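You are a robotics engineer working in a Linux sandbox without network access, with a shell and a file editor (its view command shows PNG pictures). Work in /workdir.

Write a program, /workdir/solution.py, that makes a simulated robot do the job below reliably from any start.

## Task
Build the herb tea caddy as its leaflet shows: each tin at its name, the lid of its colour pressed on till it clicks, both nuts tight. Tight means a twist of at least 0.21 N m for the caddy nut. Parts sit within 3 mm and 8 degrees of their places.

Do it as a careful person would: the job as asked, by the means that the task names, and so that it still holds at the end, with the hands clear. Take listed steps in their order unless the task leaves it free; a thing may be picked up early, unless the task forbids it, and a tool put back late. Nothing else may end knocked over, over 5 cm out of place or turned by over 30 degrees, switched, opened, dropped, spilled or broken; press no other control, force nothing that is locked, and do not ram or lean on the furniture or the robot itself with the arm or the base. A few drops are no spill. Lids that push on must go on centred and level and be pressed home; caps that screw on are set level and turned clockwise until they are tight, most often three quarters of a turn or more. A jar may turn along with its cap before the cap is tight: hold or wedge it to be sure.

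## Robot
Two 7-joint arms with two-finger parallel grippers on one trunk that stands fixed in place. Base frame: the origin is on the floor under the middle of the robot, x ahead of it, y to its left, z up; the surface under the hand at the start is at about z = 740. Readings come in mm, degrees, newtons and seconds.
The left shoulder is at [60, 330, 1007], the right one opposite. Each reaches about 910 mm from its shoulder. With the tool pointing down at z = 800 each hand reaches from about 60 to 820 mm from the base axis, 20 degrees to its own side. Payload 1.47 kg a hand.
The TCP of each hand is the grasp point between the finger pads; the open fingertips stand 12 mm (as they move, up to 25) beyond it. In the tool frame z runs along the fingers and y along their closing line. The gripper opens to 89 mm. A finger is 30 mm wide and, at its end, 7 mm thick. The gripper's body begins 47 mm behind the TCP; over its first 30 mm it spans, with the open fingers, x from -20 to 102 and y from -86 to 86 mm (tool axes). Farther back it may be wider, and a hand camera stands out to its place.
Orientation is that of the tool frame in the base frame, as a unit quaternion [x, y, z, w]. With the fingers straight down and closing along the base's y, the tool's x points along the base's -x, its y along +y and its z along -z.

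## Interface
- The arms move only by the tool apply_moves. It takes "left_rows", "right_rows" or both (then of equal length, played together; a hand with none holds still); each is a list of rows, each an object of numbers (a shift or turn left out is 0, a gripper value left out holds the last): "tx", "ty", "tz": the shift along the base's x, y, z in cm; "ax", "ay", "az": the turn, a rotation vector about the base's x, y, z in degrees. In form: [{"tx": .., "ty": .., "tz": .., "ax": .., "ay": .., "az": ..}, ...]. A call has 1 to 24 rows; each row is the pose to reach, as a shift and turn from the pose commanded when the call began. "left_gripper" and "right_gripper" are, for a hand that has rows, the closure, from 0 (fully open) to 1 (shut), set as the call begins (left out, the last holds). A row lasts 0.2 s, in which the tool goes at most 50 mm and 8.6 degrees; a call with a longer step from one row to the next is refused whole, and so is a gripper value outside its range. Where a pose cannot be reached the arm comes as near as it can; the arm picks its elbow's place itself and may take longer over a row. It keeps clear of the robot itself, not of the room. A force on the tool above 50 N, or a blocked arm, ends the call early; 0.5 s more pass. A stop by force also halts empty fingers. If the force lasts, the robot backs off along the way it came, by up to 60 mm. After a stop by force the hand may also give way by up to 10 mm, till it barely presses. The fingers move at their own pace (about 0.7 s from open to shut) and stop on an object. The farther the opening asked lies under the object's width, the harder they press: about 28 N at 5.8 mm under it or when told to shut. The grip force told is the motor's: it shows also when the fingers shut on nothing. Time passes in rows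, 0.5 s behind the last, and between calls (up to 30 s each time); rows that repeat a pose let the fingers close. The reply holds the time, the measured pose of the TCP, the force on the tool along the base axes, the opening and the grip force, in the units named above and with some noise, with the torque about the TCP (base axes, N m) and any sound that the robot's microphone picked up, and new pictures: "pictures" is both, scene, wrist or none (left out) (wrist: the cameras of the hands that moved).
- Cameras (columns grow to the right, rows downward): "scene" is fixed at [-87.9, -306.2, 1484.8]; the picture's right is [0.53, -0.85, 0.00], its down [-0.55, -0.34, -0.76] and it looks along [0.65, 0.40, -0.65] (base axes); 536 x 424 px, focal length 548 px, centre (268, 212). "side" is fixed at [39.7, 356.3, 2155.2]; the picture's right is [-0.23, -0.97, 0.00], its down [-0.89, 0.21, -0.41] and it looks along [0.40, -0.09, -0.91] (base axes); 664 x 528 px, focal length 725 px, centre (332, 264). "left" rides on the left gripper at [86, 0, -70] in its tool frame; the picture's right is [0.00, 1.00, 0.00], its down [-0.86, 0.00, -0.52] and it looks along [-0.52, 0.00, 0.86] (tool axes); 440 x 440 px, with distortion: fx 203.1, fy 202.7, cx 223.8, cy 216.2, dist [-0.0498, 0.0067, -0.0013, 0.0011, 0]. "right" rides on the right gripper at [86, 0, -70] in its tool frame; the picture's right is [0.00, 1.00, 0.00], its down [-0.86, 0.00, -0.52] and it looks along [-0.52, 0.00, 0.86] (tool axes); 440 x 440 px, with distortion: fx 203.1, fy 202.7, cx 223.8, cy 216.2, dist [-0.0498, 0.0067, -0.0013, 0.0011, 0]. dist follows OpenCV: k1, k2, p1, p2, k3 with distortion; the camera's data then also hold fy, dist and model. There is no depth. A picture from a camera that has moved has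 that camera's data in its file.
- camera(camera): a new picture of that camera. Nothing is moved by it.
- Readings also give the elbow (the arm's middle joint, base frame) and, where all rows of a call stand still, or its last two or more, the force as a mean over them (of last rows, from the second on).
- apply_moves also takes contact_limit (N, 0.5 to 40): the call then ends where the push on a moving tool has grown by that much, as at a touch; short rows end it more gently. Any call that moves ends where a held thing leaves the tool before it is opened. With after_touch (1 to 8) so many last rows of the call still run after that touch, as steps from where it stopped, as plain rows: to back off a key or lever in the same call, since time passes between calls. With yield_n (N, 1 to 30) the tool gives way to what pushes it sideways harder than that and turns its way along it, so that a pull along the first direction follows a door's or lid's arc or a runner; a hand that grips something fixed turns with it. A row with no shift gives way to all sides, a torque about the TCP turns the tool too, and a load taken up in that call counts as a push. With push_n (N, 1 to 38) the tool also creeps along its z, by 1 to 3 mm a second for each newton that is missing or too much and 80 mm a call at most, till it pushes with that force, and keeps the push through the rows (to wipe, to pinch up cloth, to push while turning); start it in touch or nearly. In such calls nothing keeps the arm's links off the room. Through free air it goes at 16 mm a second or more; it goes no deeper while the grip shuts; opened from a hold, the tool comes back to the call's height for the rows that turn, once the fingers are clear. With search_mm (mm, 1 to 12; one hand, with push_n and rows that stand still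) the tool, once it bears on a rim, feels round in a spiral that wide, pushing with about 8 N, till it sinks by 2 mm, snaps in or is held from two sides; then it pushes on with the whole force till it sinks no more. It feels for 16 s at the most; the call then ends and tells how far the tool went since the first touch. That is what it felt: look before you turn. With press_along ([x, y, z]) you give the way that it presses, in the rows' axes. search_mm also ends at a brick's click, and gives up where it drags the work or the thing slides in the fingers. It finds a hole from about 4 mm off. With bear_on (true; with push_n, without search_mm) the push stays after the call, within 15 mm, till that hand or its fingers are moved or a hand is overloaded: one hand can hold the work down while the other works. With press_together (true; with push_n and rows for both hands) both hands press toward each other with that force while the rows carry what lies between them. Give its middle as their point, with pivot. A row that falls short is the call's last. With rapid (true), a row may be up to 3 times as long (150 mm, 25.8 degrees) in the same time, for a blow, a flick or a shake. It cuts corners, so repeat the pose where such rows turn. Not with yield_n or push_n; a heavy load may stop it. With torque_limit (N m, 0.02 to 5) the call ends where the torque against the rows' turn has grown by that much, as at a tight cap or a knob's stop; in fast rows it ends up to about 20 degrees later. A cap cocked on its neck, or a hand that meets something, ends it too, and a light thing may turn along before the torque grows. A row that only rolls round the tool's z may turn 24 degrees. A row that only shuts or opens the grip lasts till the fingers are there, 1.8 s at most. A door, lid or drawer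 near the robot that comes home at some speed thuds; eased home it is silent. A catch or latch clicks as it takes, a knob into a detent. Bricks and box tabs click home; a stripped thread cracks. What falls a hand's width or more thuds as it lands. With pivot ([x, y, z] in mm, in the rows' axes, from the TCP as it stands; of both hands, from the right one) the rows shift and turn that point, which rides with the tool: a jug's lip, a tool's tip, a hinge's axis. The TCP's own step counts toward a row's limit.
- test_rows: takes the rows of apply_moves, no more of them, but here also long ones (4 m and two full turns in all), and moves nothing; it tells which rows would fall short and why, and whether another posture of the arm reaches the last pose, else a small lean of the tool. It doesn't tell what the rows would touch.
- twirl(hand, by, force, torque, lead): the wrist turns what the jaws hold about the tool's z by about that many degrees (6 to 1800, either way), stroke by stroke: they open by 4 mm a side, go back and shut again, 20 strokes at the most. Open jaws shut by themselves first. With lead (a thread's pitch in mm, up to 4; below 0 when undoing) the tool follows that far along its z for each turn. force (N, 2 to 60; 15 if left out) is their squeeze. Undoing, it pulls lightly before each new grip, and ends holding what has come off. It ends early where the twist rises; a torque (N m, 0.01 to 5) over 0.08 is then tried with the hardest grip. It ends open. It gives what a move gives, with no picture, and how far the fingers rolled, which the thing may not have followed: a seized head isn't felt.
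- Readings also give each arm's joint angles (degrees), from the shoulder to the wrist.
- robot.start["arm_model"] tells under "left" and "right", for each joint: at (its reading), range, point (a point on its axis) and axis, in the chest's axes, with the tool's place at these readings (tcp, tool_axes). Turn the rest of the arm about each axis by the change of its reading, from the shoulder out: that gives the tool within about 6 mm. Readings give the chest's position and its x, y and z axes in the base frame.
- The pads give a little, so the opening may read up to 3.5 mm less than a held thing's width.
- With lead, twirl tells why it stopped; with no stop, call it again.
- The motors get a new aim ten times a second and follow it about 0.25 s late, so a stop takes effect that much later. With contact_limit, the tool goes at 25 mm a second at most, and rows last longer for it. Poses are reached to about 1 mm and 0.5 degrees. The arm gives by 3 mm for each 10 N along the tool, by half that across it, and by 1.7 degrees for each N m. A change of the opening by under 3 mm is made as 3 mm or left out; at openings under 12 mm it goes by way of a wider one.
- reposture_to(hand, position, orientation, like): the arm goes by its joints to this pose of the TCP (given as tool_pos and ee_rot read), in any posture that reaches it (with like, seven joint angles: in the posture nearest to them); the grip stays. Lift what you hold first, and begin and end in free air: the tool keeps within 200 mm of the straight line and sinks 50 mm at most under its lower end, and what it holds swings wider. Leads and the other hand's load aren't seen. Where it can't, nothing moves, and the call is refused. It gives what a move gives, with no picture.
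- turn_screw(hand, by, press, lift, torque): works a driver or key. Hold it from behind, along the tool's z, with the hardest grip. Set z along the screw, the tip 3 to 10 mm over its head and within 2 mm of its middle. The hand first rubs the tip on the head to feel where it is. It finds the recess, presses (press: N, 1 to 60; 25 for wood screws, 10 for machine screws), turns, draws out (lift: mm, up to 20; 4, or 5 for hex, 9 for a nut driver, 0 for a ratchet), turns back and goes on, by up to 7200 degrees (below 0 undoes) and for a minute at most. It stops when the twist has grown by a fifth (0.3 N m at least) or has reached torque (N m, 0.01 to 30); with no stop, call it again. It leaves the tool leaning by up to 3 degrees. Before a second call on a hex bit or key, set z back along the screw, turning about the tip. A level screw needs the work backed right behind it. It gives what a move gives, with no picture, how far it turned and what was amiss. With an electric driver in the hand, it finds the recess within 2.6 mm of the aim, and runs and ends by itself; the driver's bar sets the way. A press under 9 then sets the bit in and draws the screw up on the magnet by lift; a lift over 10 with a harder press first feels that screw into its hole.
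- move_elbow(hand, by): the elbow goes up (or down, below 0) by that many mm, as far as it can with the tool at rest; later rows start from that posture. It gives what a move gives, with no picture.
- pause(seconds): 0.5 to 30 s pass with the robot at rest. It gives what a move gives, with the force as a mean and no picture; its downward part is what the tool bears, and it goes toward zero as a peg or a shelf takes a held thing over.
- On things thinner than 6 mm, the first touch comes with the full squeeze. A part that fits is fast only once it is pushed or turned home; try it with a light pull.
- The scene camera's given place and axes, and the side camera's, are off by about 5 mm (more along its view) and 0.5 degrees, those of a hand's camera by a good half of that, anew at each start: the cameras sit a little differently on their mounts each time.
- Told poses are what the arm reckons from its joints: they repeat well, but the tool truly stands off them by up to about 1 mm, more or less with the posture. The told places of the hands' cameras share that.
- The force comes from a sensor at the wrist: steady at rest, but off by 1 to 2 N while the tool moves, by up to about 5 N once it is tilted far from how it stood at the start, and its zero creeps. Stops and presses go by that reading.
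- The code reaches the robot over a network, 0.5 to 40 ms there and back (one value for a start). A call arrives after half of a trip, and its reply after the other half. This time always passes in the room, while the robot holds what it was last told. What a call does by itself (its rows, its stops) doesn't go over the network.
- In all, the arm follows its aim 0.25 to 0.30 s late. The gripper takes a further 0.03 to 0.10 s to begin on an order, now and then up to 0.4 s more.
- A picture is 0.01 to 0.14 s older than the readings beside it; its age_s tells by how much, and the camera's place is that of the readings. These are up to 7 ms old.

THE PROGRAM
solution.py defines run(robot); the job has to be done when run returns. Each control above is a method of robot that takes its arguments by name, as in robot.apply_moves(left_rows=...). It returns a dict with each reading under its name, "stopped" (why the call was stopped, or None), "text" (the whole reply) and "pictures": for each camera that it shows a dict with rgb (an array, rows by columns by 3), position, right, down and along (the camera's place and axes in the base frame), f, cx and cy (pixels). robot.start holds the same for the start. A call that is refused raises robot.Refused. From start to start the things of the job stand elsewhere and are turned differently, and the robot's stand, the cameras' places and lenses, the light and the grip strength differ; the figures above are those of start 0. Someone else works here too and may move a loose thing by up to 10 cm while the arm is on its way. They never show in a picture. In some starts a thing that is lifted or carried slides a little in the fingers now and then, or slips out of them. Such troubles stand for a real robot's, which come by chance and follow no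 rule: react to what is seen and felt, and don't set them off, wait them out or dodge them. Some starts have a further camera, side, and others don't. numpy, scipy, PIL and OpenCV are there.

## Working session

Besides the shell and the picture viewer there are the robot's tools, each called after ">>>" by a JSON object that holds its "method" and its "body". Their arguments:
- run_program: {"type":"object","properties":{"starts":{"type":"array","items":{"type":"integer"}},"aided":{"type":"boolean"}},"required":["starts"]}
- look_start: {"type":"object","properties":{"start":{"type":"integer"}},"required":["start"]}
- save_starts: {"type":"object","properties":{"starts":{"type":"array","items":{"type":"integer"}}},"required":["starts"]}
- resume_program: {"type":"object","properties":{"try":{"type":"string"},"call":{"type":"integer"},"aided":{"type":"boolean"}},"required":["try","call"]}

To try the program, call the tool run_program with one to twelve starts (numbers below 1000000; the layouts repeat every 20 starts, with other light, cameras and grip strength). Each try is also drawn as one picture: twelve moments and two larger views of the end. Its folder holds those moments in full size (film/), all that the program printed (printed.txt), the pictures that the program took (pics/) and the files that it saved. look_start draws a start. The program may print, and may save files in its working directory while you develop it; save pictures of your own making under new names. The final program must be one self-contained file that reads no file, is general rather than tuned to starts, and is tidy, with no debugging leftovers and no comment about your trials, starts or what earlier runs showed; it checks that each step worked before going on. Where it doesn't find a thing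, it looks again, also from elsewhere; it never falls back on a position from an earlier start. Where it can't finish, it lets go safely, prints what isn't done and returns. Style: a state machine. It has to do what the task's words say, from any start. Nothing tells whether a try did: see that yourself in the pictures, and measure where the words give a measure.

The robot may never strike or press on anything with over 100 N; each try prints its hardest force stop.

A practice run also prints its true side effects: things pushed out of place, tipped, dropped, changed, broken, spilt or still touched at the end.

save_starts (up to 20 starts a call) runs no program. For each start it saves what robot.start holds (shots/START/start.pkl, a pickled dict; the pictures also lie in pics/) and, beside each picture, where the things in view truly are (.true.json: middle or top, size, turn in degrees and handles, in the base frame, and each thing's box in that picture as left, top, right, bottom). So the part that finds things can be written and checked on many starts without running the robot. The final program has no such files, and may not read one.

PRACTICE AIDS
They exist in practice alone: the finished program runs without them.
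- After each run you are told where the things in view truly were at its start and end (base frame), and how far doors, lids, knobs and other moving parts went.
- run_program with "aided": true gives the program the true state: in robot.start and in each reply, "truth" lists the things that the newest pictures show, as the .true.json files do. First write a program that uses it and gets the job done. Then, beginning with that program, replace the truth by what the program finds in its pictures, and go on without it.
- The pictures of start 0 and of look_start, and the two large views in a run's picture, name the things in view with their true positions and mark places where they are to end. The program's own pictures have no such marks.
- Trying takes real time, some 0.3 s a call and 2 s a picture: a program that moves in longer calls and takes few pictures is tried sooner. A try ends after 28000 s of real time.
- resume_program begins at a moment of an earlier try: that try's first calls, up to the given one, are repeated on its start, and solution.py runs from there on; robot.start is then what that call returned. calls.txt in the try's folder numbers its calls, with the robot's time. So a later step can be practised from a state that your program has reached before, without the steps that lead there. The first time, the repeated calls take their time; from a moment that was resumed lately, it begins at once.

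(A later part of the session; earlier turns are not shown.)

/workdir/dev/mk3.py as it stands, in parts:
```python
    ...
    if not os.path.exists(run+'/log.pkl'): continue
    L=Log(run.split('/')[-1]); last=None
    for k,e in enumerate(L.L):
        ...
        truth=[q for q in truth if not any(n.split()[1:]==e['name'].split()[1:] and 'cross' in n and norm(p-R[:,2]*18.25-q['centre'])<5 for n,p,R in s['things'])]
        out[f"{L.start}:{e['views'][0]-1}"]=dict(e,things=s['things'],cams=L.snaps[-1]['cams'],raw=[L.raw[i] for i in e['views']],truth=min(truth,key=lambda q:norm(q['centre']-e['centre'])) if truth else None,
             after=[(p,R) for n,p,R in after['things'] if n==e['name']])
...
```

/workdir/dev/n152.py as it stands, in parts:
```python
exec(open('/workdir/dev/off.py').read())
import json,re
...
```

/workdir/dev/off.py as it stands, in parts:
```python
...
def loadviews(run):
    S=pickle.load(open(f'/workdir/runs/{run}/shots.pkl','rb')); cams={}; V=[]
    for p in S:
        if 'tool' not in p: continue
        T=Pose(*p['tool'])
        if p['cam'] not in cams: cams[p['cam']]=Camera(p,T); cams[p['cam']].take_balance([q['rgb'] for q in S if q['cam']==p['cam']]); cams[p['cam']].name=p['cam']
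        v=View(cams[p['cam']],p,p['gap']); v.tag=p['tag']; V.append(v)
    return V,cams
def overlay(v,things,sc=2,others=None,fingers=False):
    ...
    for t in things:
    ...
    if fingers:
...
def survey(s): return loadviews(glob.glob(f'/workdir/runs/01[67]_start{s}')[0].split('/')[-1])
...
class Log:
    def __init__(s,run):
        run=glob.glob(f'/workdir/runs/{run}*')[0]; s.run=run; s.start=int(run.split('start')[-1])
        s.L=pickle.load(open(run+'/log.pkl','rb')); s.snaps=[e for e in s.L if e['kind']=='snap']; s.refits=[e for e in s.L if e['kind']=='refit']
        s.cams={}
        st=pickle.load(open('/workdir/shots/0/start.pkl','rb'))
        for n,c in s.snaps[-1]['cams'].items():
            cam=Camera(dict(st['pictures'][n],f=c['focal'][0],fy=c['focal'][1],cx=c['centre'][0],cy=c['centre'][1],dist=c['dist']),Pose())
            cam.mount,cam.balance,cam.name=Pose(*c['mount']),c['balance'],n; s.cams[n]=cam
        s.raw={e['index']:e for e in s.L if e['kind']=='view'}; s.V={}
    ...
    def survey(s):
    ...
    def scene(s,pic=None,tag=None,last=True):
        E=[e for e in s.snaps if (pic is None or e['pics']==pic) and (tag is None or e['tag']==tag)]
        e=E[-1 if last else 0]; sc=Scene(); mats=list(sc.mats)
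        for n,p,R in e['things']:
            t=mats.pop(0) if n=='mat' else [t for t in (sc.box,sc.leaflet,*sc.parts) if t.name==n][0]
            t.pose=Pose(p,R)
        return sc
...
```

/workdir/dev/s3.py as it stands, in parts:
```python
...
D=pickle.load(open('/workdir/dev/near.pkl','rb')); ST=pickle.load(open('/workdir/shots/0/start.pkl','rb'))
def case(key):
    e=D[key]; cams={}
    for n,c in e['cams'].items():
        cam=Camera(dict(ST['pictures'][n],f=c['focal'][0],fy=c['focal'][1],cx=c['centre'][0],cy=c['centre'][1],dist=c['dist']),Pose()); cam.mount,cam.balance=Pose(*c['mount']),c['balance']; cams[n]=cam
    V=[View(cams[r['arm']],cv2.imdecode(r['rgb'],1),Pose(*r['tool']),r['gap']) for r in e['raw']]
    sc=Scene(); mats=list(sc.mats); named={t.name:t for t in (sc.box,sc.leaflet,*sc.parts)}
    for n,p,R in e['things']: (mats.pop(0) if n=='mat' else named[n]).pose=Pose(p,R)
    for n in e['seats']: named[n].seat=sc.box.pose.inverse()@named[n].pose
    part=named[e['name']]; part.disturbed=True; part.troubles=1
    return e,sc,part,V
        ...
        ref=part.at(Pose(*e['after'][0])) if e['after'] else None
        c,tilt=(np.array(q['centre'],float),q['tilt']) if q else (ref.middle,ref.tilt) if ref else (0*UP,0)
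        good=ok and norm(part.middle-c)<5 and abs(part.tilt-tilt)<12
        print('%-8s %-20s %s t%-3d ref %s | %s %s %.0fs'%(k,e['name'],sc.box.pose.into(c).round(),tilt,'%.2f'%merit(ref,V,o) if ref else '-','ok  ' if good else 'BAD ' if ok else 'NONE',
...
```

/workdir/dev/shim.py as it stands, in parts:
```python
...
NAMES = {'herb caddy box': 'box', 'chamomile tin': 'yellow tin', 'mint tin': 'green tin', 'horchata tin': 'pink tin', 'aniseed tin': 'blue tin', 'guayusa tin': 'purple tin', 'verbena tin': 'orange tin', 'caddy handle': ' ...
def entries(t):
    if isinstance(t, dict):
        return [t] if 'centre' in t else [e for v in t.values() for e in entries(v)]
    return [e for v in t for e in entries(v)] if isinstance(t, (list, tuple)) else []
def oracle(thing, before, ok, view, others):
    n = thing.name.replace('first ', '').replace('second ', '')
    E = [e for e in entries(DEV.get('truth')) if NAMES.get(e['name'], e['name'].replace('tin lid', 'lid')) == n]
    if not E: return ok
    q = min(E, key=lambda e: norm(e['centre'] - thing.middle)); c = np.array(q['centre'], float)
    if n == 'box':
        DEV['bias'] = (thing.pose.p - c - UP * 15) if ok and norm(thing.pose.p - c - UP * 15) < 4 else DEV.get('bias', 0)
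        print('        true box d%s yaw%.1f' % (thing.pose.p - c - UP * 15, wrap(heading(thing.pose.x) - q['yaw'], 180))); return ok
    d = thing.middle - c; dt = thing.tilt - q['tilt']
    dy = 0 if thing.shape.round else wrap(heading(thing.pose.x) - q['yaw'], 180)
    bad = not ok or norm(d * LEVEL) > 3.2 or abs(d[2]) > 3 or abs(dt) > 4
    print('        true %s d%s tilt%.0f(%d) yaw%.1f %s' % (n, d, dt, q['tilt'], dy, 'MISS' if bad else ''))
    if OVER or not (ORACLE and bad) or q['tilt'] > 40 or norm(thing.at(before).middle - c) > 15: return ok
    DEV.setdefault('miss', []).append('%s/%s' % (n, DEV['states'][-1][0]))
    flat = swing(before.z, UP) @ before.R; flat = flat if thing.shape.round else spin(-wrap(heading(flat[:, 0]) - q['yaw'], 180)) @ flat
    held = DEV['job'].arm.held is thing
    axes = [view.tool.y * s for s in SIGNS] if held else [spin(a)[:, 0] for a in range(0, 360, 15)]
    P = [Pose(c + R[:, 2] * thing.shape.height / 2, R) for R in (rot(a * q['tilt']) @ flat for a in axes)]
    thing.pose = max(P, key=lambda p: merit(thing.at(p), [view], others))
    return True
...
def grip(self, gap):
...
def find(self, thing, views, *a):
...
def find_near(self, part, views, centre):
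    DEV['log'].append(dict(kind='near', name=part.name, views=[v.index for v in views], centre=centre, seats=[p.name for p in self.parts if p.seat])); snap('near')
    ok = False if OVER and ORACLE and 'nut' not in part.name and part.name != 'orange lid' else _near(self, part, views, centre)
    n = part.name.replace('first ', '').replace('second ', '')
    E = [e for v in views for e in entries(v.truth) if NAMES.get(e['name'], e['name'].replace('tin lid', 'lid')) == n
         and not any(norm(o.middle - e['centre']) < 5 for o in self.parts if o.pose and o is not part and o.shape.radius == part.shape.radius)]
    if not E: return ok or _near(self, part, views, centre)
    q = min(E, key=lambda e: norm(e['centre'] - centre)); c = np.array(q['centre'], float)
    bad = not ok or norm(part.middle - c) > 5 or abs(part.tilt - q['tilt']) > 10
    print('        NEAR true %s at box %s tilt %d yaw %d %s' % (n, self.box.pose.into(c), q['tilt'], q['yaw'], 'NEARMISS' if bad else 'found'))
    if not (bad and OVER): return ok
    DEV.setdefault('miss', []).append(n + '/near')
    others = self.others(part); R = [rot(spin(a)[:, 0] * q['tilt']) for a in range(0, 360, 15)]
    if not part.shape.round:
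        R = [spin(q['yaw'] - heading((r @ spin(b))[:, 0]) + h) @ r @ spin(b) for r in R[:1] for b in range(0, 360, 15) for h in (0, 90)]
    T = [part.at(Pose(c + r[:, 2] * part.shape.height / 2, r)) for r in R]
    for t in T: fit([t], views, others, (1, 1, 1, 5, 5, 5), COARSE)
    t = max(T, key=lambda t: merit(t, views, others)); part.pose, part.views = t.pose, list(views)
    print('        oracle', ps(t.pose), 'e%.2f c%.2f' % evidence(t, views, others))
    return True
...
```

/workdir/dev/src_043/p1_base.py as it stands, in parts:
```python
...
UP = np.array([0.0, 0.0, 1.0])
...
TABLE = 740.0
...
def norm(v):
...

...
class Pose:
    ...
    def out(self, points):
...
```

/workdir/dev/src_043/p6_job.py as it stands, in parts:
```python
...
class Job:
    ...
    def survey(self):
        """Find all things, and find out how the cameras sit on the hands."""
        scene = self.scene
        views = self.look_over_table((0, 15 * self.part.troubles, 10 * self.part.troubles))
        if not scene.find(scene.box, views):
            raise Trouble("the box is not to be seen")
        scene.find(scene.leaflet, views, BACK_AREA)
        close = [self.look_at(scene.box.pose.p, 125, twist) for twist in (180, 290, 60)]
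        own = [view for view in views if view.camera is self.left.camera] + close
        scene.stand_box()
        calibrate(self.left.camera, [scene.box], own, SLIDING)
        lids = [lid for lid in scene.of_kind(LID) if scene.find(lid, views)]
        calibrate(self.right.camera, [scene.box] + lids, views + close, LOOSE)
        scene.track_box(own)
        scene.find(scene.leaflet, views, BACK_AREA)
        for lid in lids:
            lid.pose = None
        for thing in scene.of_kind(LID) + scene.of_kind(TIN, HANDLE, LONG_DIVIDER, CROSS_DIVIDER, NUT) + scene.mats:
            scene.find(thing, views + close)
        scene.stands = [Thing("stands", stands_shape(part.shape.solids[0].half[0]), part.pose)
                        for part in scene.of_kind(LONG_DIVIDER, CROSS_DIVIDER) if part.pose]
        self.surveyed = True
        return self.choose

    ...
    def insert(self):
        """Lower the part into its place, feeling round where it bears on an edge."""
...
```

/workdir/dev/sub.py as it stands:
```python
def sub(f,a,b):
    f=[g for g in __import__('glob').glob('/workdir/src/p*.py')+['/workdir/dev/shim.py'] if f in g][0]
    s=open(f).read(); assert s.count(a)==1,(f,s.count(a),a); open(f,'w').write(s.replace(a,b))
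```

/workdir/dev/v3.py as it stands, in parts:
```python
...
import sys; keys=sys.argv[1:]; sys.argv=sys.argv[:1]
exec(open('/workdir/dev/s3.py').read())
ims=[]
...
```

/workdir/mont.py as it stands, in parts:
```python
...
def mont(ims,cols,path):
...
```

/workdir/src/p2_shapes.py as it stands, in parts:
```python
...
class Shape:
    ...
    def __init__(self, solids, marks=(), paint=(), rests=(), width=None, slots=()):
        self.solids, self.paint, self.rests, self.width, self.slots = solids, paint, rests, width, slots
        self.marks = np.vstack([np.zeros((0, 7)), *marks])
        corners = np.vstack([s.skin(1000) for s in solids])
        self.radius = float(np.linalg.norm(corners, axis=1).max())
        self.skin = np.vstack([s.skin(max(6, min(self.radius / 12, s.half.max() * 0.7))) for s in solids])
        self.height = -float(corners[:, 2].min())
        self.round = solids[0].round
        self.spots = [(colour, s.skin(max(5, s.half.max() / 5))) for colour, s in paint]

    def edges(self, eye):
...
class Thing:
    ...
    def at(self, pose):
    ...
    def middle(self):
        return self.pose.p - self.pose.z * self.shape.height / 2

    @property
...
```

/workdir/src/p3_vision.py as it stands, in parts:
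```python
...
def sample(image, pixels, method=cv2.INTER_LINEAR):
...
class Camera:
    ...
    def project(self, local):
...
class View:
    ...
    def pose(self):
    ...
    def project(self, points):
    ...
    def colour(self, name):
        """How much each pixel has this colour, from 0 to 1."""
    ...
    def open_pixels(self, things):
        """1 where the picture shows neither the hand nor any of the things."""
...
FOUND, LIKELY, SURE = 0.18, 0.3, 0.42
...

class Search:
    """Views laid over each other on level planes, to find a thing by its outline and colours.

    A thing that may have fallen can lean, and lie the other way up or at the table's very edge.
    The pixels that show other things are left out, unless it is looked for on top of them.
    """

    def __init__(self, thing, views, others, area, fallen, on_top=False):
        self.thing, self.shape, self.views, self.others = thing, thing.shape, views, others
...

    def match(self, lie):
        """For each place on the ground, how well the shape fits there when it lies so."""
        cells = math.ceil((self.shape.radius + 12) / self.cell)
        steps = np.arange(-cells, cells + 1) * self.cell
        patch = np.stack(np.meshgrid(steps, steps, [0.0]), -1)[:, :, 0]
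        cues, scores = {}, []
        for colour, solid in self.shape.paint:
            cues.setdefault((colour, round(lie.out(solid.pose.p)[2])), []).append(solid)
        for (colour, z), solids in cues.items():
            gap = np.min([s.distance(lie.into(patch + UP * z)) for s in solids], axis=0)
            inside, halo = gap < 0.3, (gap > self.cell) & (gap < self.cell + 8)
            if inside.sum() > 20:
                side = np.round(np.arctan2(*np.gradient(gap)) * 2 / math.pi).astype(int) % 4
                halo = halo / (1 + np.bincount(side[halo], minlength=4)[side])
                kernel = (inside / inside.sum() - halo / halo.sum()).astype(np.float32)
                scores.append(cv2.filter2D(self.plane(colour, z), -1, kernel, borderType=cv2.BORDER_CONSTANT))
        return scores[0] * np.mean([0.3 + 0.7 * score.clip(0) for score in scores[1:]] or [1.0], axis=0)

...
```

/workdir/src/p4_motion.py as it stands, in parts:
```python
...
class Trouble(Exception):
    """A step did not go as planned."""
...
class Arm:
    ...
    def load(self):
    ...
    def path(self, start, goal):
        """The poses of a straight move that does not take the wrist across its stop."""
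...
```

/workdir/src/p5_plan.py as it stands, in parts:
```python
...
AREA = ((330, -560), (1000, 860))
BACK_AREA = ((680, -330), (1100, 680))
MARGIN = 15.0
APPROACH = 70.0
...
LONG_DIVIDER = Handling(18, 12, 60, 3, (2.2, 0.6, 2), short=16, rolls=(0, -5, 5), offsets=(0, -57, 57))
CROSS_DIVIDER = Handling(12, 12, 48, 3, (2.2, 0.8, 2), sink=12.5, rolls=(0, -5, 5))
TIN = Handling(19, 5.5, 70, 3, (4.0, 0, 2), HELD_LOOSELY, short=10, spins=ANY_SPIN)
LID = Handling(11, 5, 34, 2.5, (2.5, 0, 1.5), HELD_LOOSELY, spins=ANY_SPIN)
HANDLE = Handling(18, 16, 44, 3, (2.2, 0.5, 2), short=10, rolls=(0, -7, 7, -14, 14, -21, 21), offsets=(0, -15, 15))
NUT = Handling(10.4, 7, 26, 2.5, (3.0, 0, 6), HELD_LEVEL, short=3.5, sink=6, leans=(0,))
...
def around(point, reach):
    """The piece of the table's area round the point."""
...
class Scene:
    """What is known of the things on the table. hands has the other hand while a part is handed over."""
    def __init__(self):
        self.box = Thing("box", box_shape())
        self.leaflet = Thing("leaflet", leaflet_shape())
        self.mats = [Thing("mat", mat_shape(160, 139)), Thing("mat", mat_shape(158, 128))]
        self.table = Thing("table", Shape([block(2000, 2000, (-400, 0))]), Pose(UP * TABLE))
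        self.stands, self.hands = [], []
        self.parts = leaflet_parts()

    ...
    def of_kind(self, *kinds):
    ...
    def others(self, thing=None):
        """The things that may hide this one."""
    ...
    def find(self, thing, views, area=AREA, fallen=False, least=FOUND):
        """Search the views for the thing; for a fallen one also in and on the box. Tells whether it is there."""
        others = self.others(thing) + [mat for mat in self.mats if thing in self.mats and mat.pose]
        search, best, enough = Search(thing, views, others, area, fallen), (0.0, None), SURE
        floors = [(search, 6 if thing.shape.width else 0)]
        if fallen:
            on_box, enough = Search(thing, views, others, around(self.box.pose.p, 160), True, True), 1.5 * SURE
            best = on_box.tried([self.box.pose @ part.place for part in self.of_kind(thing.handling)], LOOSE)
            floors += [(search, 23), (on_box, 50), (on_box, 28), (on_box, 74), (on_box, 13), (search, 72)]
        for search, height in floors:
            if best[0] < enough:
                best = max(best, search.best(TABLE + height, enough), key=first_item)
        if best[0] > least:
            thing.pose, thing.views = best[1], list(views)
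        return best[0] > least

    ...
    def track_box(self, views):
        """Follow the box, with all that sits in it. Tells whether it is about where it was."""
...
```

```bash
cd /workdir && cp -r src dev/src_044 && cat > /tmp/e.py <<'EOF'
import sys; sys.path.insert(0,'dev')
from sub import sub
s=open('src/p3_vision.py').read()
a=s.index('class Search:'); b=s.index('    def match(self, lie):')
new='''class Mosaic:
    """Views laid over each other on level planes, without the pixels that show the given things."""

    def __init__(self, views, things, area, cell):
        self.views, self.cell, self.planes = views, cell, {}
        self.open = [view.open_pixels(things) for view in views]
        self.ground = np.stack(np.meshgrid(*(np.arange(a, b, cell) for a, b in zip(*area))), -1)

    def plane(self, colour, z):
        """How much of the colour the views show at this height, as a mean over those that see it."""
        if (colour, z) not in self.planes:
            points = np.dstack([self.ground, np.full(self.ground.shape[:2], z)]).astype(np.float32)
            total = looks = 0
            for view, clear in zip(self.views, self.open):
                u = view.project(points)
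                total = total + sample(view.colour(colour) * clear, u)
                looks = looks + sample(0.7 * clear + 0.3 * view.open_pixels([]), u)
            self.planes[colour, z] = total / (looks + 0.3)
        return self.planes[colour, z]

    def table_outline(self):
        """The corners of the outline round the largest stretches of bare table or mat, if there are any."""
        bare = cv2.morphologyEx(np.uint8(self.plane("ground", TABLE) > 0.5), cv2.MORPH_OPEN, np.ones((5, 5)))
        outlines = cv2.findContours(bare, cv2.RETR_EXTERNAL, cv2.CHAIN_APPROX_SIMPLE)[0]
        large = [line for line in outlines if cv2.contourArea(line) > 0.3 * max(map(cv2.contourArea, outlines))]
        return cv2.convexHull(np.vstack(large))[:, 0] * self.cell + self.ground[0, 0] if large else None


class Search(Mosaic):
    """The search for a thing by its shape and colours, in an area and within the table's outline.

    A thing that may have fallen can lean, and lie the other way up or at the table's very edge.
    The pixels that show other things are left out, unless it is looked for on top of them.
    """

    def __init__(self, thing, views, others, area, outline, fallen, on_top=False):
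        super().__init__(views, [] if on_top else others, area, max(3.0, thing.shape.radius / 40))
        self.thing, self.shape, self.others, self.fallen = thing, thing.shape, others, fallen
        top = np.zeros(self.ground.shape[:2], np.uint8)
        cv2.fillConvexPoly(top, np.int32(np.round((outline - self.ground[0, 0]) / self.cell)), 1)
        self.table = (cv2.dilate if fallen else cv2.erode)(top, np.ones([1 + 2 * round(18 / self.cell)] * 2))

'''
open('src/p3_vision.py','w').write(s[:a]+new+s[b:])
sub('p5','''BACK_AREA = ((680, -330), (1100, 680))
''','''BACK_AREA = ((680, -330), (1100, 680))
''')
sub('p5','''        self.stands, self.hands = [], []
''','''        self.outline, self.stands, self.hands = None, [], []
''')
sub('p5','Search(thing, views, others, area, fallen), (0.0, None), SURE','Search(thing, views, others, area, self.outline, fallen), (0.0, None), SURE')
sub('p5','''            on_box, enough = Search(thing, views, others, around(self.box.pose.p, 160), True, True), 1.5 * SURE
''','''            on_box = Search(thing, views, others, around(self.box.pose.p, 160), self.outline, True, True)
            enough = 1.5 * SURE
''')
sub('p6','''        if not scene.find(scene.box, views):
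            raise Trouble("the box is not to be seen")
        scene.find(scene.leaflet, views, BACK_AREA)
        close''','''        scene.outline = Mosaic(views, [], (AREA[0], np.maximum(AREA[1], BACK_AREA[1])), 3.0).table_outline()
        if scene.outline is None or not scene.find(scene.box, views):
            raise Trouble("the box is not to be seen")
        scene.find(scene.leaflet, views, BACK_AREA)
        close''')
EOF
python /tmp/e.py && cat > dev/sv.py <<'EOF'
# offline survey of logged runs, compared with the logged result
exec(open('/workdir/dev/off.py').read())
import os
runs=sorted(os.path.basename(os.path.dirname(r)) for r in glob.glob('/workdir/runs/'+sys.argv[2]+'/log.pkl'))
if sys.argv[1]!='-': runs=runs[int(sys.argv[1])::2]
for run in runs:
    L=Log(run); V=L.survey(); views,close=V[:11],V[11:]; ref=L.scene(tag='survey',last=False); sc=Scene(); t=time.time()
    sc.outline=Mosaic(views,[],(AREA[0],np.maximum(AREA[1],BACK_AREA[1])),3.0).table_outline()
    sc.find(sc.box,views); sc.find(sc.leaflet,views,BACK_AREA); sc.track_box([v for v in V if v.camera.name=='left'])
    for thing in sc.of_kind(LID)+sc.of_kind(TIN,HANDLE,LONG_DIVIDER,CROSS_DIVIDER,NUT)+sc.mats: sc.find(thing,V)
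    bad=[]
    for a in (sc.box,sc.leaflet,*sc.parts,*sc.mats):
        same=[b for b in (ref.box,ref.leaflet,*ref.parts,*ref.mats) if b.name.replace('first ','').replace('second ','')==a.name.replace('first ','').replace('second ','') and b.pose]
        if not a.pose: bad.append(a.name+' NONE'); continue
        d=min((norm(a.middle-b.middle)+abs(a.tilt-b.tilt)/3 for b in same),default=99)
        if d>3: bad.append('%s %.0f'%(a.name,d))
    print(run,bad,sc.outline.min(0),sc.outline.max(0),'%.0fs'%(time.time()-t),flush=True)
EOF
export OMP_NUM_THREADS=1 OPENBLAS_NUM_THREADS=1; (timeout 560 python dev/sv.py 0 '04[034]*' > /tmp/o0 2>&1 & timeout 560 python dev/sv.py 1 '04[034]*' > /tmp/o1 2>&1; wait); cat /tmp/o0 /tmp/o1
```

```text
040_start140 [] [ 375. -401.] [1098.  799.] 34s
040_start142 [] [ 426. -500.] [1098.  700.] 34s
040_start144 [] [ 375. -350.] [1098.  850.] 33s
040_start146 [] [ 423. -401.] [1098.  799.] 36s
043_start148 ['mat NONE'] [ 375. -452.] [1098.  748.] 33s
043_start151 [] [ 423. -353.] [1098.  850.] 35s
043_start155 [] [ 375. -500.] [1098.  700.] 30s
043_start158 [] [ 372. -299.] [1098.  859.] 32s
044_start200 [] [ 375. -401.] [1098.  802.] 28s
044_start203 [] [ 375. -398.] [1098.  802.] 28s
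044_start207 [] [ 426. -299.] [1098.  859.] 29s
044_start216 [] [ 426. -401.] [1098.  799.] 31s
040_start141 [] [ 375. -401.] [1098.  802.] 34s
040_start143 [] [ 375. -398.] [1098.  799.] 33s
040_start145 [] [ 375. -401.] [1098.  799.] 36s
040_start147 [] [ 423. -299.] [1098.  859.] 32s
043_start149 [] [ 423. -500.] [1098.  700.] 31s
043_start154 [] [ 375. -401.] [1098.  802.] 34s
043_start157 [] [ 372. -401.] [1098.  802.] 31s
043_start159 [] [ 375. -401.] [1098.  799.] 31s
044_start201 [] [ 375. -401.] [1098.  799.] 29s
044_start204 [] [ 375. -350.] [1098.  850.] 29s
044_start215 [] [ 375. -500.] [1098.  700.] 28s
044_start217 [] [ 375. -398.] [1098.  799.] 31s
```

```bash
cd /workdir && grep -n "find mat\|find leaflet" runs/043_start148/printed.txt | head; grep -c "find mat NONE" runs/04[0-4]*/printed.txt | grep -v ":0"; cat > /tmp/a.py <<'EOF'
exec(open('/workdir/dev/off.py').read())
D=pickle.load(open('/workdir/dev/near.pkl','rb')); O={}
for k,e in D.items():
    s=k.split(':')[0]
    if s not in O:
        L=Log('044_start'+s); O[s]=Mosaic(L.survey()[:11],[],(AREA[0],np.maximum(AREA[1],BACK_AREA[1])),3.0).table_outline()
    e['outline']=O[s]
pickle.dump(D,open('/workdir/dev/near.pkl','wb')); print(len(D),list(O))
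L=Log('043_start148'); V=L.survey(); sc=L.scene(tag='survey',last=False)
mont([overlay(v,[t for t in sc.mats if t.pose],1,sc.others()) for v in V[:11]],4,'/tmp/a.png')
EOF
python /tmp/a.py; cat > /tmp/e.py <<'EOF'
s=open('dev/s3.py').read().replace("sc=Scene(); mats=list","sc=Scene(); sc.outline=e['outline']; mats=list"); open('dev/s3.py','w').write(s)
s=open('dev/mk3.py').read().replace("L=Log(run.split('/')[-1]); last=None","L=Log(run.split('/')[-1]); last=None; outline=Mosaic(L.survey()[:11],[],(AREA[0],np.maximum(AREA[1],BACK_AREA[1])),3.0).table_outline()").replace("dict(e,things=","dict(e,outline=outline,things="); open('dev/mk3.py','w').write(s)
EOF
python /tmp/e.py
```

```text
20:    find leaflet e0.69 c0.68 [791.8 172.1 753.2|-1.6/0.0] 1s
33:    find leaflet e0.87 c0.66 [790.9 171.1 746.8|-1.4/0.0] 1s
52:    find mat e0.89 c0.55 [584.4 459.9 748.8|-0.1/0.1] 2s
53:    find mat NONE 2s
runs/043_start148/printed.txt:1
82 ['200', '201', '203', '204', '207', '215', '216', '217']
```

View /tmp/a.png

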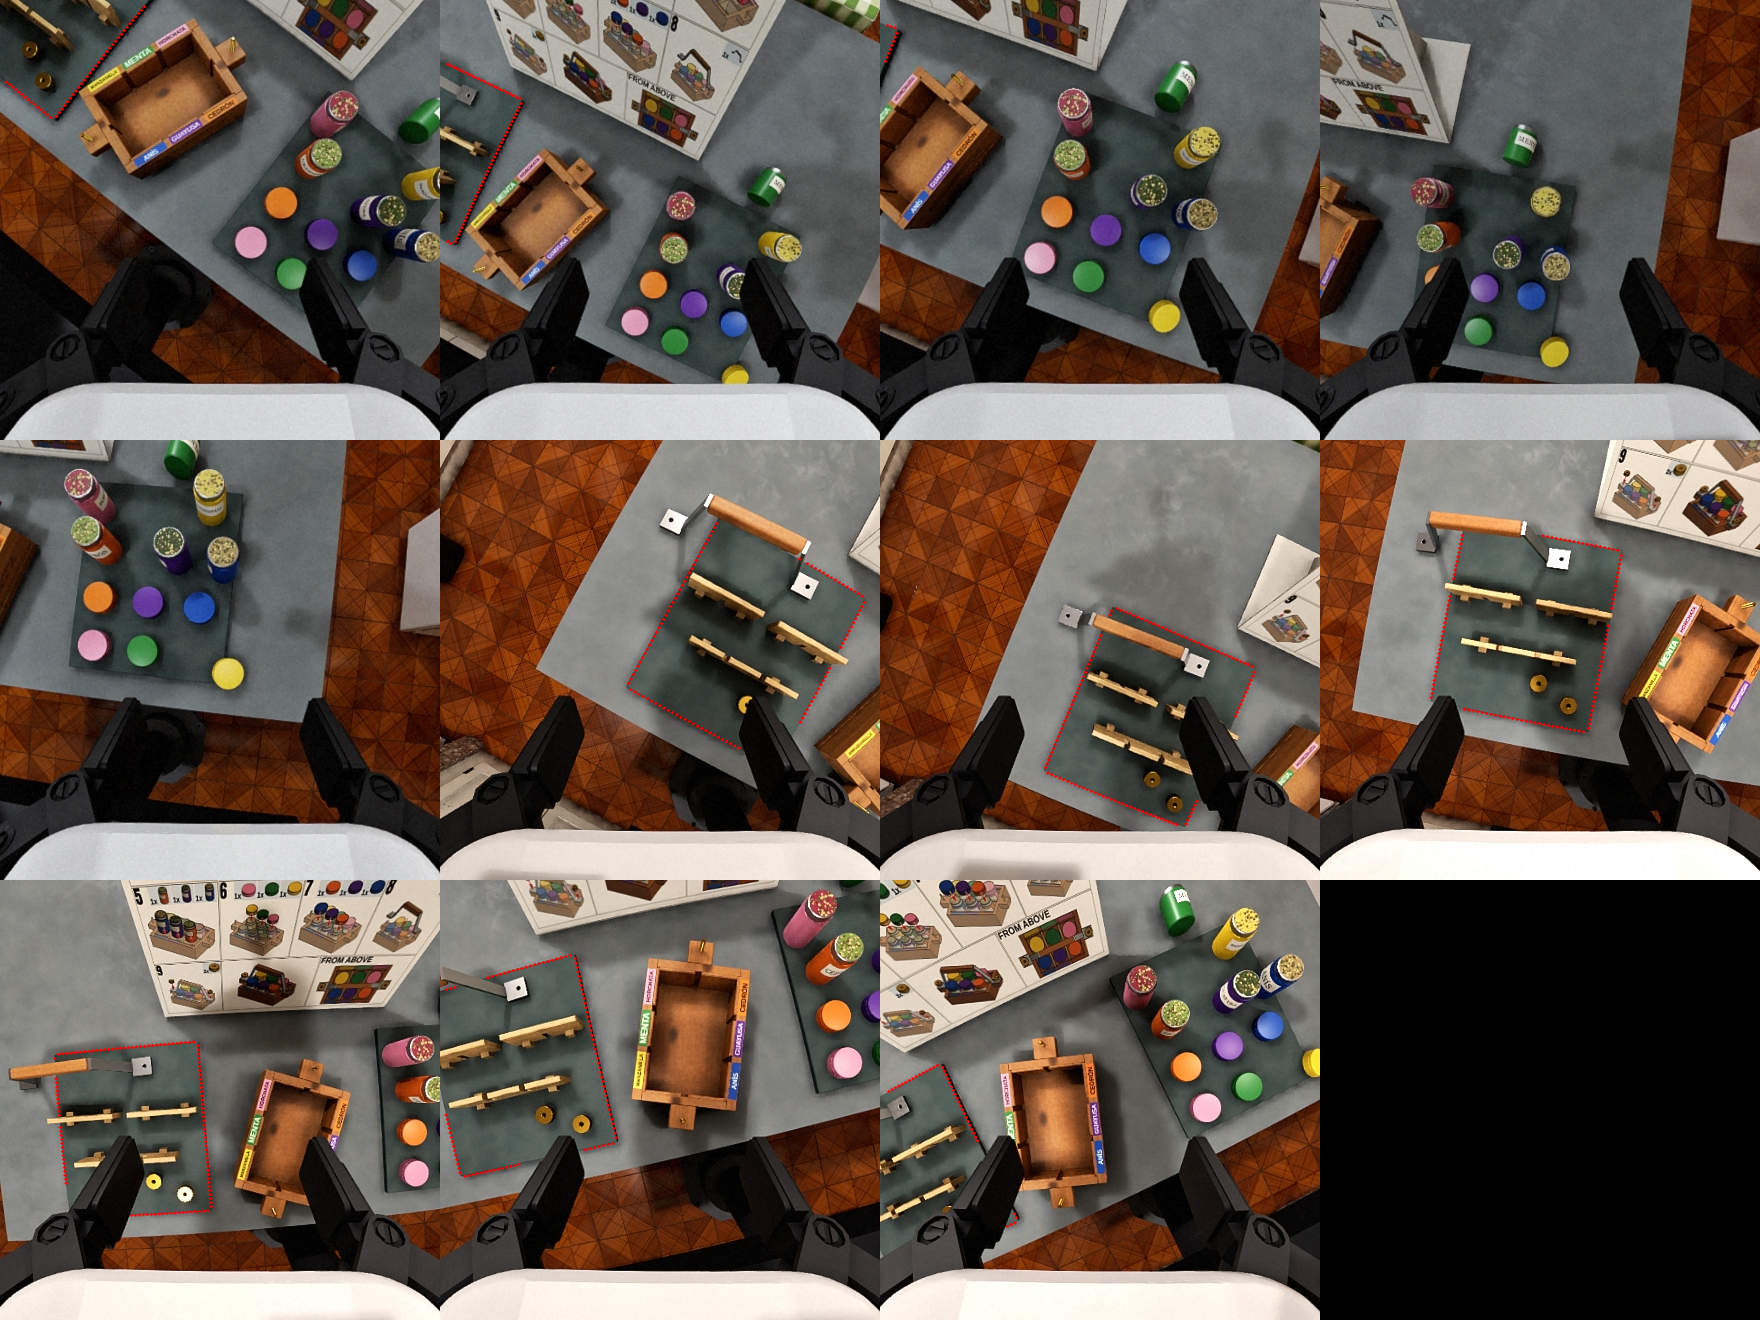

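```bash
cd /workdir && cat > /tmp/e.py <<'EOF'
import sys; sys.path.insert(0,'dev')
from sub import sub
sub('p2','''        self.round = solids[0].round
''','''        self.round = solids[0].round
        self.middle = solids[0].pose.p if width and not self.round else -UP * self.height / 2
''')
sub('p2','''        return self.pose.p - self.pose.z * self.shape.height / 2
''','''        """The middle of its body; of the handle, that of its grip."""
        return self.pose.out(self.shape.middle)
''')
s=open('dev/shim.py').read()
s=s.replace("def entries(t):","def mid(t): return t.pose.p - t.pose.z * t.shape.height / 2\ndef entries(t):").replace("thing.at(before).middle","mid(thing.at(before))").replace("thing.middle","mid(thing)").replace("norm(part.middle - c)","norm(mid(part) - c)")
open('dev/shim.py','w').write(s)
s=open('dev/s3.py').read().replace("part.middle","mid(part)").replace("ref.middle","mid(ref)").replace("def case(","def mid(t): return t.pose.p - t.pose.z * t.shape.height / 2\ndef case(")
open('dev/s3.py','w').write(s)
EOF
python /tmp/e.py; export OMP_NUM_THREADS=1 OPENBLAS_NUM_THREADS=1; (python dev/s3.py 0 . > /tmp/o0 2>&1 &  python dev/s3.py 1 . > /tmp/o1 2>&1; wait); sort -k2,3 /tmp/o0 /tmp/o1 > /tmp/base.txt; cat /tmp/base.txt
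```

```text
200:20   first cross divider  [ 22. -10.   3.] t90  ref 0.70 | ok   d1 t91 e0.81 c0.85 6s
204:26   first cross divider  [16. 16.  3.] t90  ref 0.55 | ok   d0 t89 e0.81 c0.69 12s
215:20   first cross divider  [18.  6.  3.] t90  ref 0.67 | ok   d1 t93 e0.82 c0.81 6s
216:38   first cross divider  [-38. -13.   4.] t87  ref 0.65 | ok   d0 t88 e0.79 c0.82 6s
217:20   first cross divider  [-129.  -75.  -41.] t100 ref 0.75 | ok   d1 t98 e0.88 c0.86 2s
217:27   first cross divider  [-129.  -75.  -41.] t100 ref 0.80 | ok   d1 t98 e0.87 c0.91 1s
200:63   green tin            [-4. 25.  9.] t49  ref 0.52 | ok   d1 t49 e0.71 c0.70 11s
203:74   green tin            [-315.  286.  -20.] t0   ref 0.50 | ok   d0 t1 e0.73 c0.77 9s
204:61   green tin            [-205. -114.  -27.] t90  ref 0.68 | ok   d2 t86 e0.76 c0.87 3s
207:66   green tin            [-57.  25.   9.] t47  ref 0.51 | ok   d1 t46 e0.68 c0.79 10s
215:60   green tin            [-59.  27.   9.] t128 ref 0.50 | ok   d1 t129 e0.79 c0.61 10s
216:77   green tin            [327. 231. -27.] t90  ref 0.60 | ok   d2 t89 e0.73 c0.63 11s
217:55   green tin            [-67. -22.  11.] t127 ref 0.53 | ok   d1 t128 e0.78 c0.71 13s
203:16   long divider         [  52. -109.  -40.] t73  ref 0.76 | ok   d1 t75 e0.86 c0.88 2s
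203:27   long divider         [  52. -109.  -40.] t73  ref 0.72 | BAD  d1 t106 e0.79 c0.91 2s
204:16   long divider         [6. 1. 0.] t13  ref 0.76 | ok   d1 t13 e0.95 c0.80 7s
207:16   long divider         [ 5. -1.  0.] t13  ref 0.74 | ok   d4 t16 e0.82 c0.87 14s
216:16   long divider         [ -6.  18. -14.] t90  ref 0.66 | ok   d0 t90 e0.79 c0.83 7s
216:29   long divider         [  58. -129.  -32.] t0   ref 0.87 | ok   d1 t0 e0.95 c0.92 0s
201:71   orange tin           [ 58. -32.  10.] t55  ref 0.42 | BAD  d272 t1 e0.48 c0.78 26s
203:98   orange tin           [ 61. -23.  10.] t57  ref 0.54 | BAD  d258 t128 e0.65 c1.00 5s
204:82   orange tin           [-153.  157.  -11.] t0   ref 0.58 | ok   d1 t0 e0.90 c0.65 26s
204:87   orange tin           [-100.  202.  -18.] t90  ref 0.46 | ok   d0 t88 e0.61 c0.78 29s
207:98   orange tin           [ 52. -37.  12.] t50  ref 0.53 | BAD  d252 t128 e0.52 c0.76 24s
215:83   orange tin           [ 63. -33.  10.] t51  ref 0.50 | BAD  d272 t35 e0.50 c0.71 28s
217:90   orange tin           [ 44. -34.   9.] t46  ref 0.57 | BAD  d228 t75 e0.40 c0.89 27s
201:28   pink tin             [-149.  252.  -26.] t88  ref 0.64 | BAD  d27 t104 e0.59 c0.78 15s
203:60   pink tin             [62. 22. 10.] t52  ref 0.58 | ok   d2 t50 e0.76 c0.78 18s
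207:48   pink tin             [  35. -162.  -27.] t90  ref 0.66 | ok   d1 t88 e0.78 c0.88 3s
215:42   pink tin             [ 4. 29.  9.] t130 ref 0.53 | ok   d1 t132 e0.85 c0.61 13s
217:42   pink tin             [57. 65. 30.] t0   ref 0.59 | ok   d1 t0 e0.86 c0.73 14s
200:91   purple tin           [ -6. -33.   9.] t43  ref 0.51 | ok   d2 t43 e0.67 c0.75 12s
201:86   purple tin           [-101.  204.  -27.] t90  ref 0.39 | BAD  d19 t132 e0.53 c0.91 39s
215:98   purple tin           [-273. -141.  -11.] t0   ref 0.39 | ok   d1 t2 e0.55 c0.75 18s
200:37   second cross divider [ -7.  99. -12.] t100 ref 0.85 | ok   d1 t100 e0.93 c0.91 6s
203:42   second cross divider [-14.  12. -13.] t94  ref 0.74 | ok   d0 t93 e0.85 c0.86 6s
207:34   second cross divider [-30.   2.   1.] t18  ref 0.74 | BAD  d19 t7 e0.60 c0.64 13s
216:59   second cross divider [-67.  21.  18.] t1   ref 0.67 | ok   d1 t1 e0.91 c0.74 4s
201:54   yellow tin           [-60.  28.  -8.] t0   ref 0.27 | BAD  d39 t74 e0.51 c0.67 13s
207:84   yellow tin           [-52.  23.  12.] t50  ref 0.56 | ok   d1 t50 e0.69 c0.81 14s
217:72   yellow tin           [ 26. 221. -23.] t102 ref 0.56 | ok   d2 t97 e0.72 c0.77 23s
203:162  blue lid             [-50. -30.  23.] t34  ref 0.72 | ok   d4 t29 e0.63 c0.84 11s
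215:222  blue lid             [-61. -28.  22.] t0   ref 0.70 | BAD  d10 t155 e0.61 c0.74 9s
216:165  blue lid             [-19. -28.  33.] t11  ref 0.77 | ok   d1 t11 e0.90 c0.85 8s
201:109  blue tin             [-57. -28.  -8.] t0   ref 0.23 | NONE  11s
216:124  blue tin             [-67. -23.  14.] t62  ref 0.54 | BAD  d25 t179 e0.54 c0.58 12s
217:114  blue tin             [-97. -11.  23.] t90  ref 0.55 | BAD  d7 t91 e0.65 c0.54 18s
200:125  green lid            [-68. -30. -15.] t126 ref 0.49 | ok   d2 t128 e0.69 c0.64 13s
204:117  green lid            [139. 128. -43.] t0   ref 0.83 | ok   d1 t2 e0.93 c0.89 1s
215:169  green lid            [-23.  36.  29.] t0   ref 0.71 | ok   d0 t1 e0.88 c0.82 7s
217:132  green lid            [-13.  17.  19.] t63  ref 0.55 | BAD  d13 t58 e0.57 c0.38 9s
201:164  handle               [  9. 144. -37.] t95  ref 0.54 | NONE  18s
203:176  handle               [ -26. -111.  -24.] t85  ref 0.49 | BAD  d6 t92 e0.62 c0.83 18s
204:203  handle               [  4.  97. -11.] t143 ref 0.70 | BAD  d321 t121 e0.48 c0.79 16s
215:231  handle               [  -2. -168.  -33.] t101 ref 0.59 | ok   d1 t101 e0.71 c0.83 17s
216:186  handle               [  3. 164. -37.] t95  ref 0.54 | ok   d1 t96 e0.75 c0.76 15s
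217:177  handle               [ -47. -163.  -35.] t81  ref 0.47 | BAD  d15 t105 e0.56 c0.81 29s
200:182  handle               [-16. 178. -29.] t97  ref 0.55 | ok   d1 t98 e0.76 c0.78 16s
200:158  orange lid           [ -12. -190.  -38.] t11  ref 0.85 | ok   d0 t12 e0.92 c0.92 1s
201:138  orange lid           [ 76. -24.  22.] t39  ref 0.78 | ok   d0 t40 e0.82 c0.95 12s
203:140  orange lid           [  7. 106. -43.] t1   ref 0.76 | ok   d0 t1 e0.89 c0.86 1s
204:141  orange lid           [152. 203. -11.] t130 ref 0.66 | ok   d0 t131 e0.67 c0.95 2s
207:153  orange lid           [ 158. -126.  -34.] t20  ref 0.90 | ok   d0 t20 e0.93 c0.97 1s
215:188  orange lid           [ -47. -149.  -46.] t3   ref 0.64 | ok   d0 t3 e0.85 c0.76 1s
203:126  pink lid             [-28. 114. -43.] t0   ref 0.87 | ok   d1 t1 e0.87 c1.00 1s
215:137  pink lid             [ 21.  82. -25.] t91  ref 0.88 | ok   d1 t90 e0.92 c0.96 3s
200:168  purple lid           [ 15. -37.  23.] t38  ref 0.64 | ok   d2 t36 e0.78 c0.75 21s
203:149  purple lid           [  4. 150. -43.] t180 ref 0.69 | BAD  d3 t4 e0.81 c0.90 1s
204:171  purple lid           [-14. -44.  20.] t38  ref 0.73 | ok   d2 t30 e0.68 c0.86 19s
207:163  purple lid           [ 24. -33.  32.] t9   ref 0.71 | ok   d0 t9 e0.90 c0.79 25s
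215:203  purple lid           [-106.  -93.  -27.] t127 ref 0.73 | BAD  d1 t56 e0.80 c0.94 4s
217:154  purple lid           [32.  5. 33.] t118 ref 0.48 | BAD  d1 t62 e0.81 c0.60 12s
207:112  purple tin           [ -4. -31.   9.] t46  ref 0.53 | BAD  d33 t38 e0.53 c0.62 27s
215:110  purple tin           [ -90. -277.  -27.] t90  ref 0.50 | BAD  d18 t127 e0.82 c0.78 3s
216:106  purple tin           [-173. -132.  -18.] t90  ref 0.43 | BAD  d1 t111 e0.54 c0.85 21s
200:144  yellow lid           [ -63. -155.  -43.] t180 ref 0.79 | BAD  d1 t5 e0.88 c0.92 1s
204:127  yellow lid           [-72.  15.  20.] t58  ref 0.89 | BAD  d3 t26 e0.63 c0.81 12s
207:139  yellow lid           [ 88. -18.  19.] t32  ref 0.88 | ok   d1 t30 e0.95 c0.93 9s
```

```bash
cd /workdir && export OMP_NUM_THREADS=1 OPENBLAS_NUM_THREADS=1; python dev/v3.py 203:98 207:98 215:83
```

```text
203:98 True [353.0 516.1 781.6|-81/128] (np.float64(0.6503239602906091), np.float32(1.0)) (np.float64(0.6728160536737732), np.float32(0.80903095))
207:98 True [395.0 403.7 777.2|40/128] (np.float64(0.5176369121291822), np.float32(0.76465285)) (np.float64(0.7210260683619937), np.float32(0.7327967))
215:83 True [392.4 1.3 810.1|-6/35] (np.float64(0.49797185900684443), np.float32(0.7108132)) (np.float64(0.6602926672305319), np.float32(0.76010513))
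```

View /tmp/a.png

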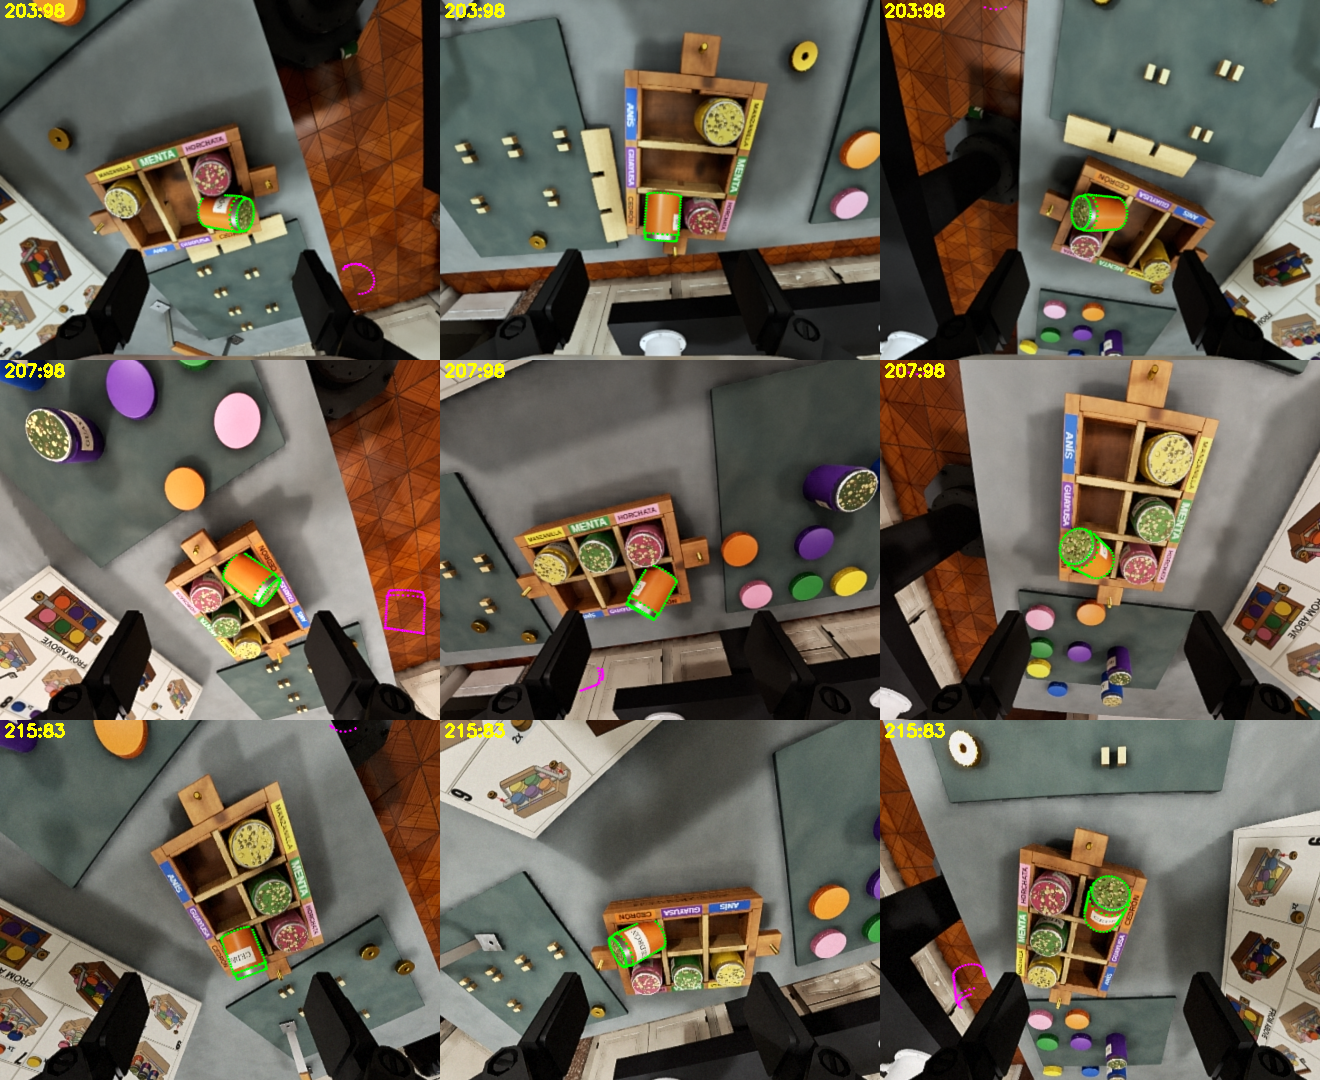

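```bash
cd /workdir && export OMP_NUM_THREADS=1 OPENBLAS_NUM_THREADS=1; python dev/v3.py 215:110 201:86 201:28 216:106
```

```text
215:110 True [833.7 -82.4 748.0|131/127] (np.float64(0.815144052019335), np.float32(0.779097)) (np.float64(0.6576899514010496), np.float32(0.7655065))
201:86 True [744.9 51.8 744.6|143/132] (np.float64(0.5284261174652076), np.float32(0.9121237)) (np.float64(0.5411476362150606), np.float32(0.7212475))
201:28 True [783.1 51.4 766.1|-175/104] (np.float64(0.5896315254454922), np.float32(0.77930546)) (np.float64(0.6856056981998032), np.float32(0.94006974))
216:106 True [484.0 403.5 762.6|-52/111] (np.float64(0.5397315224539699), np.float32(0.8478721)) (np.float64(0.6833054721962123), np.float32(0.6260614))
```

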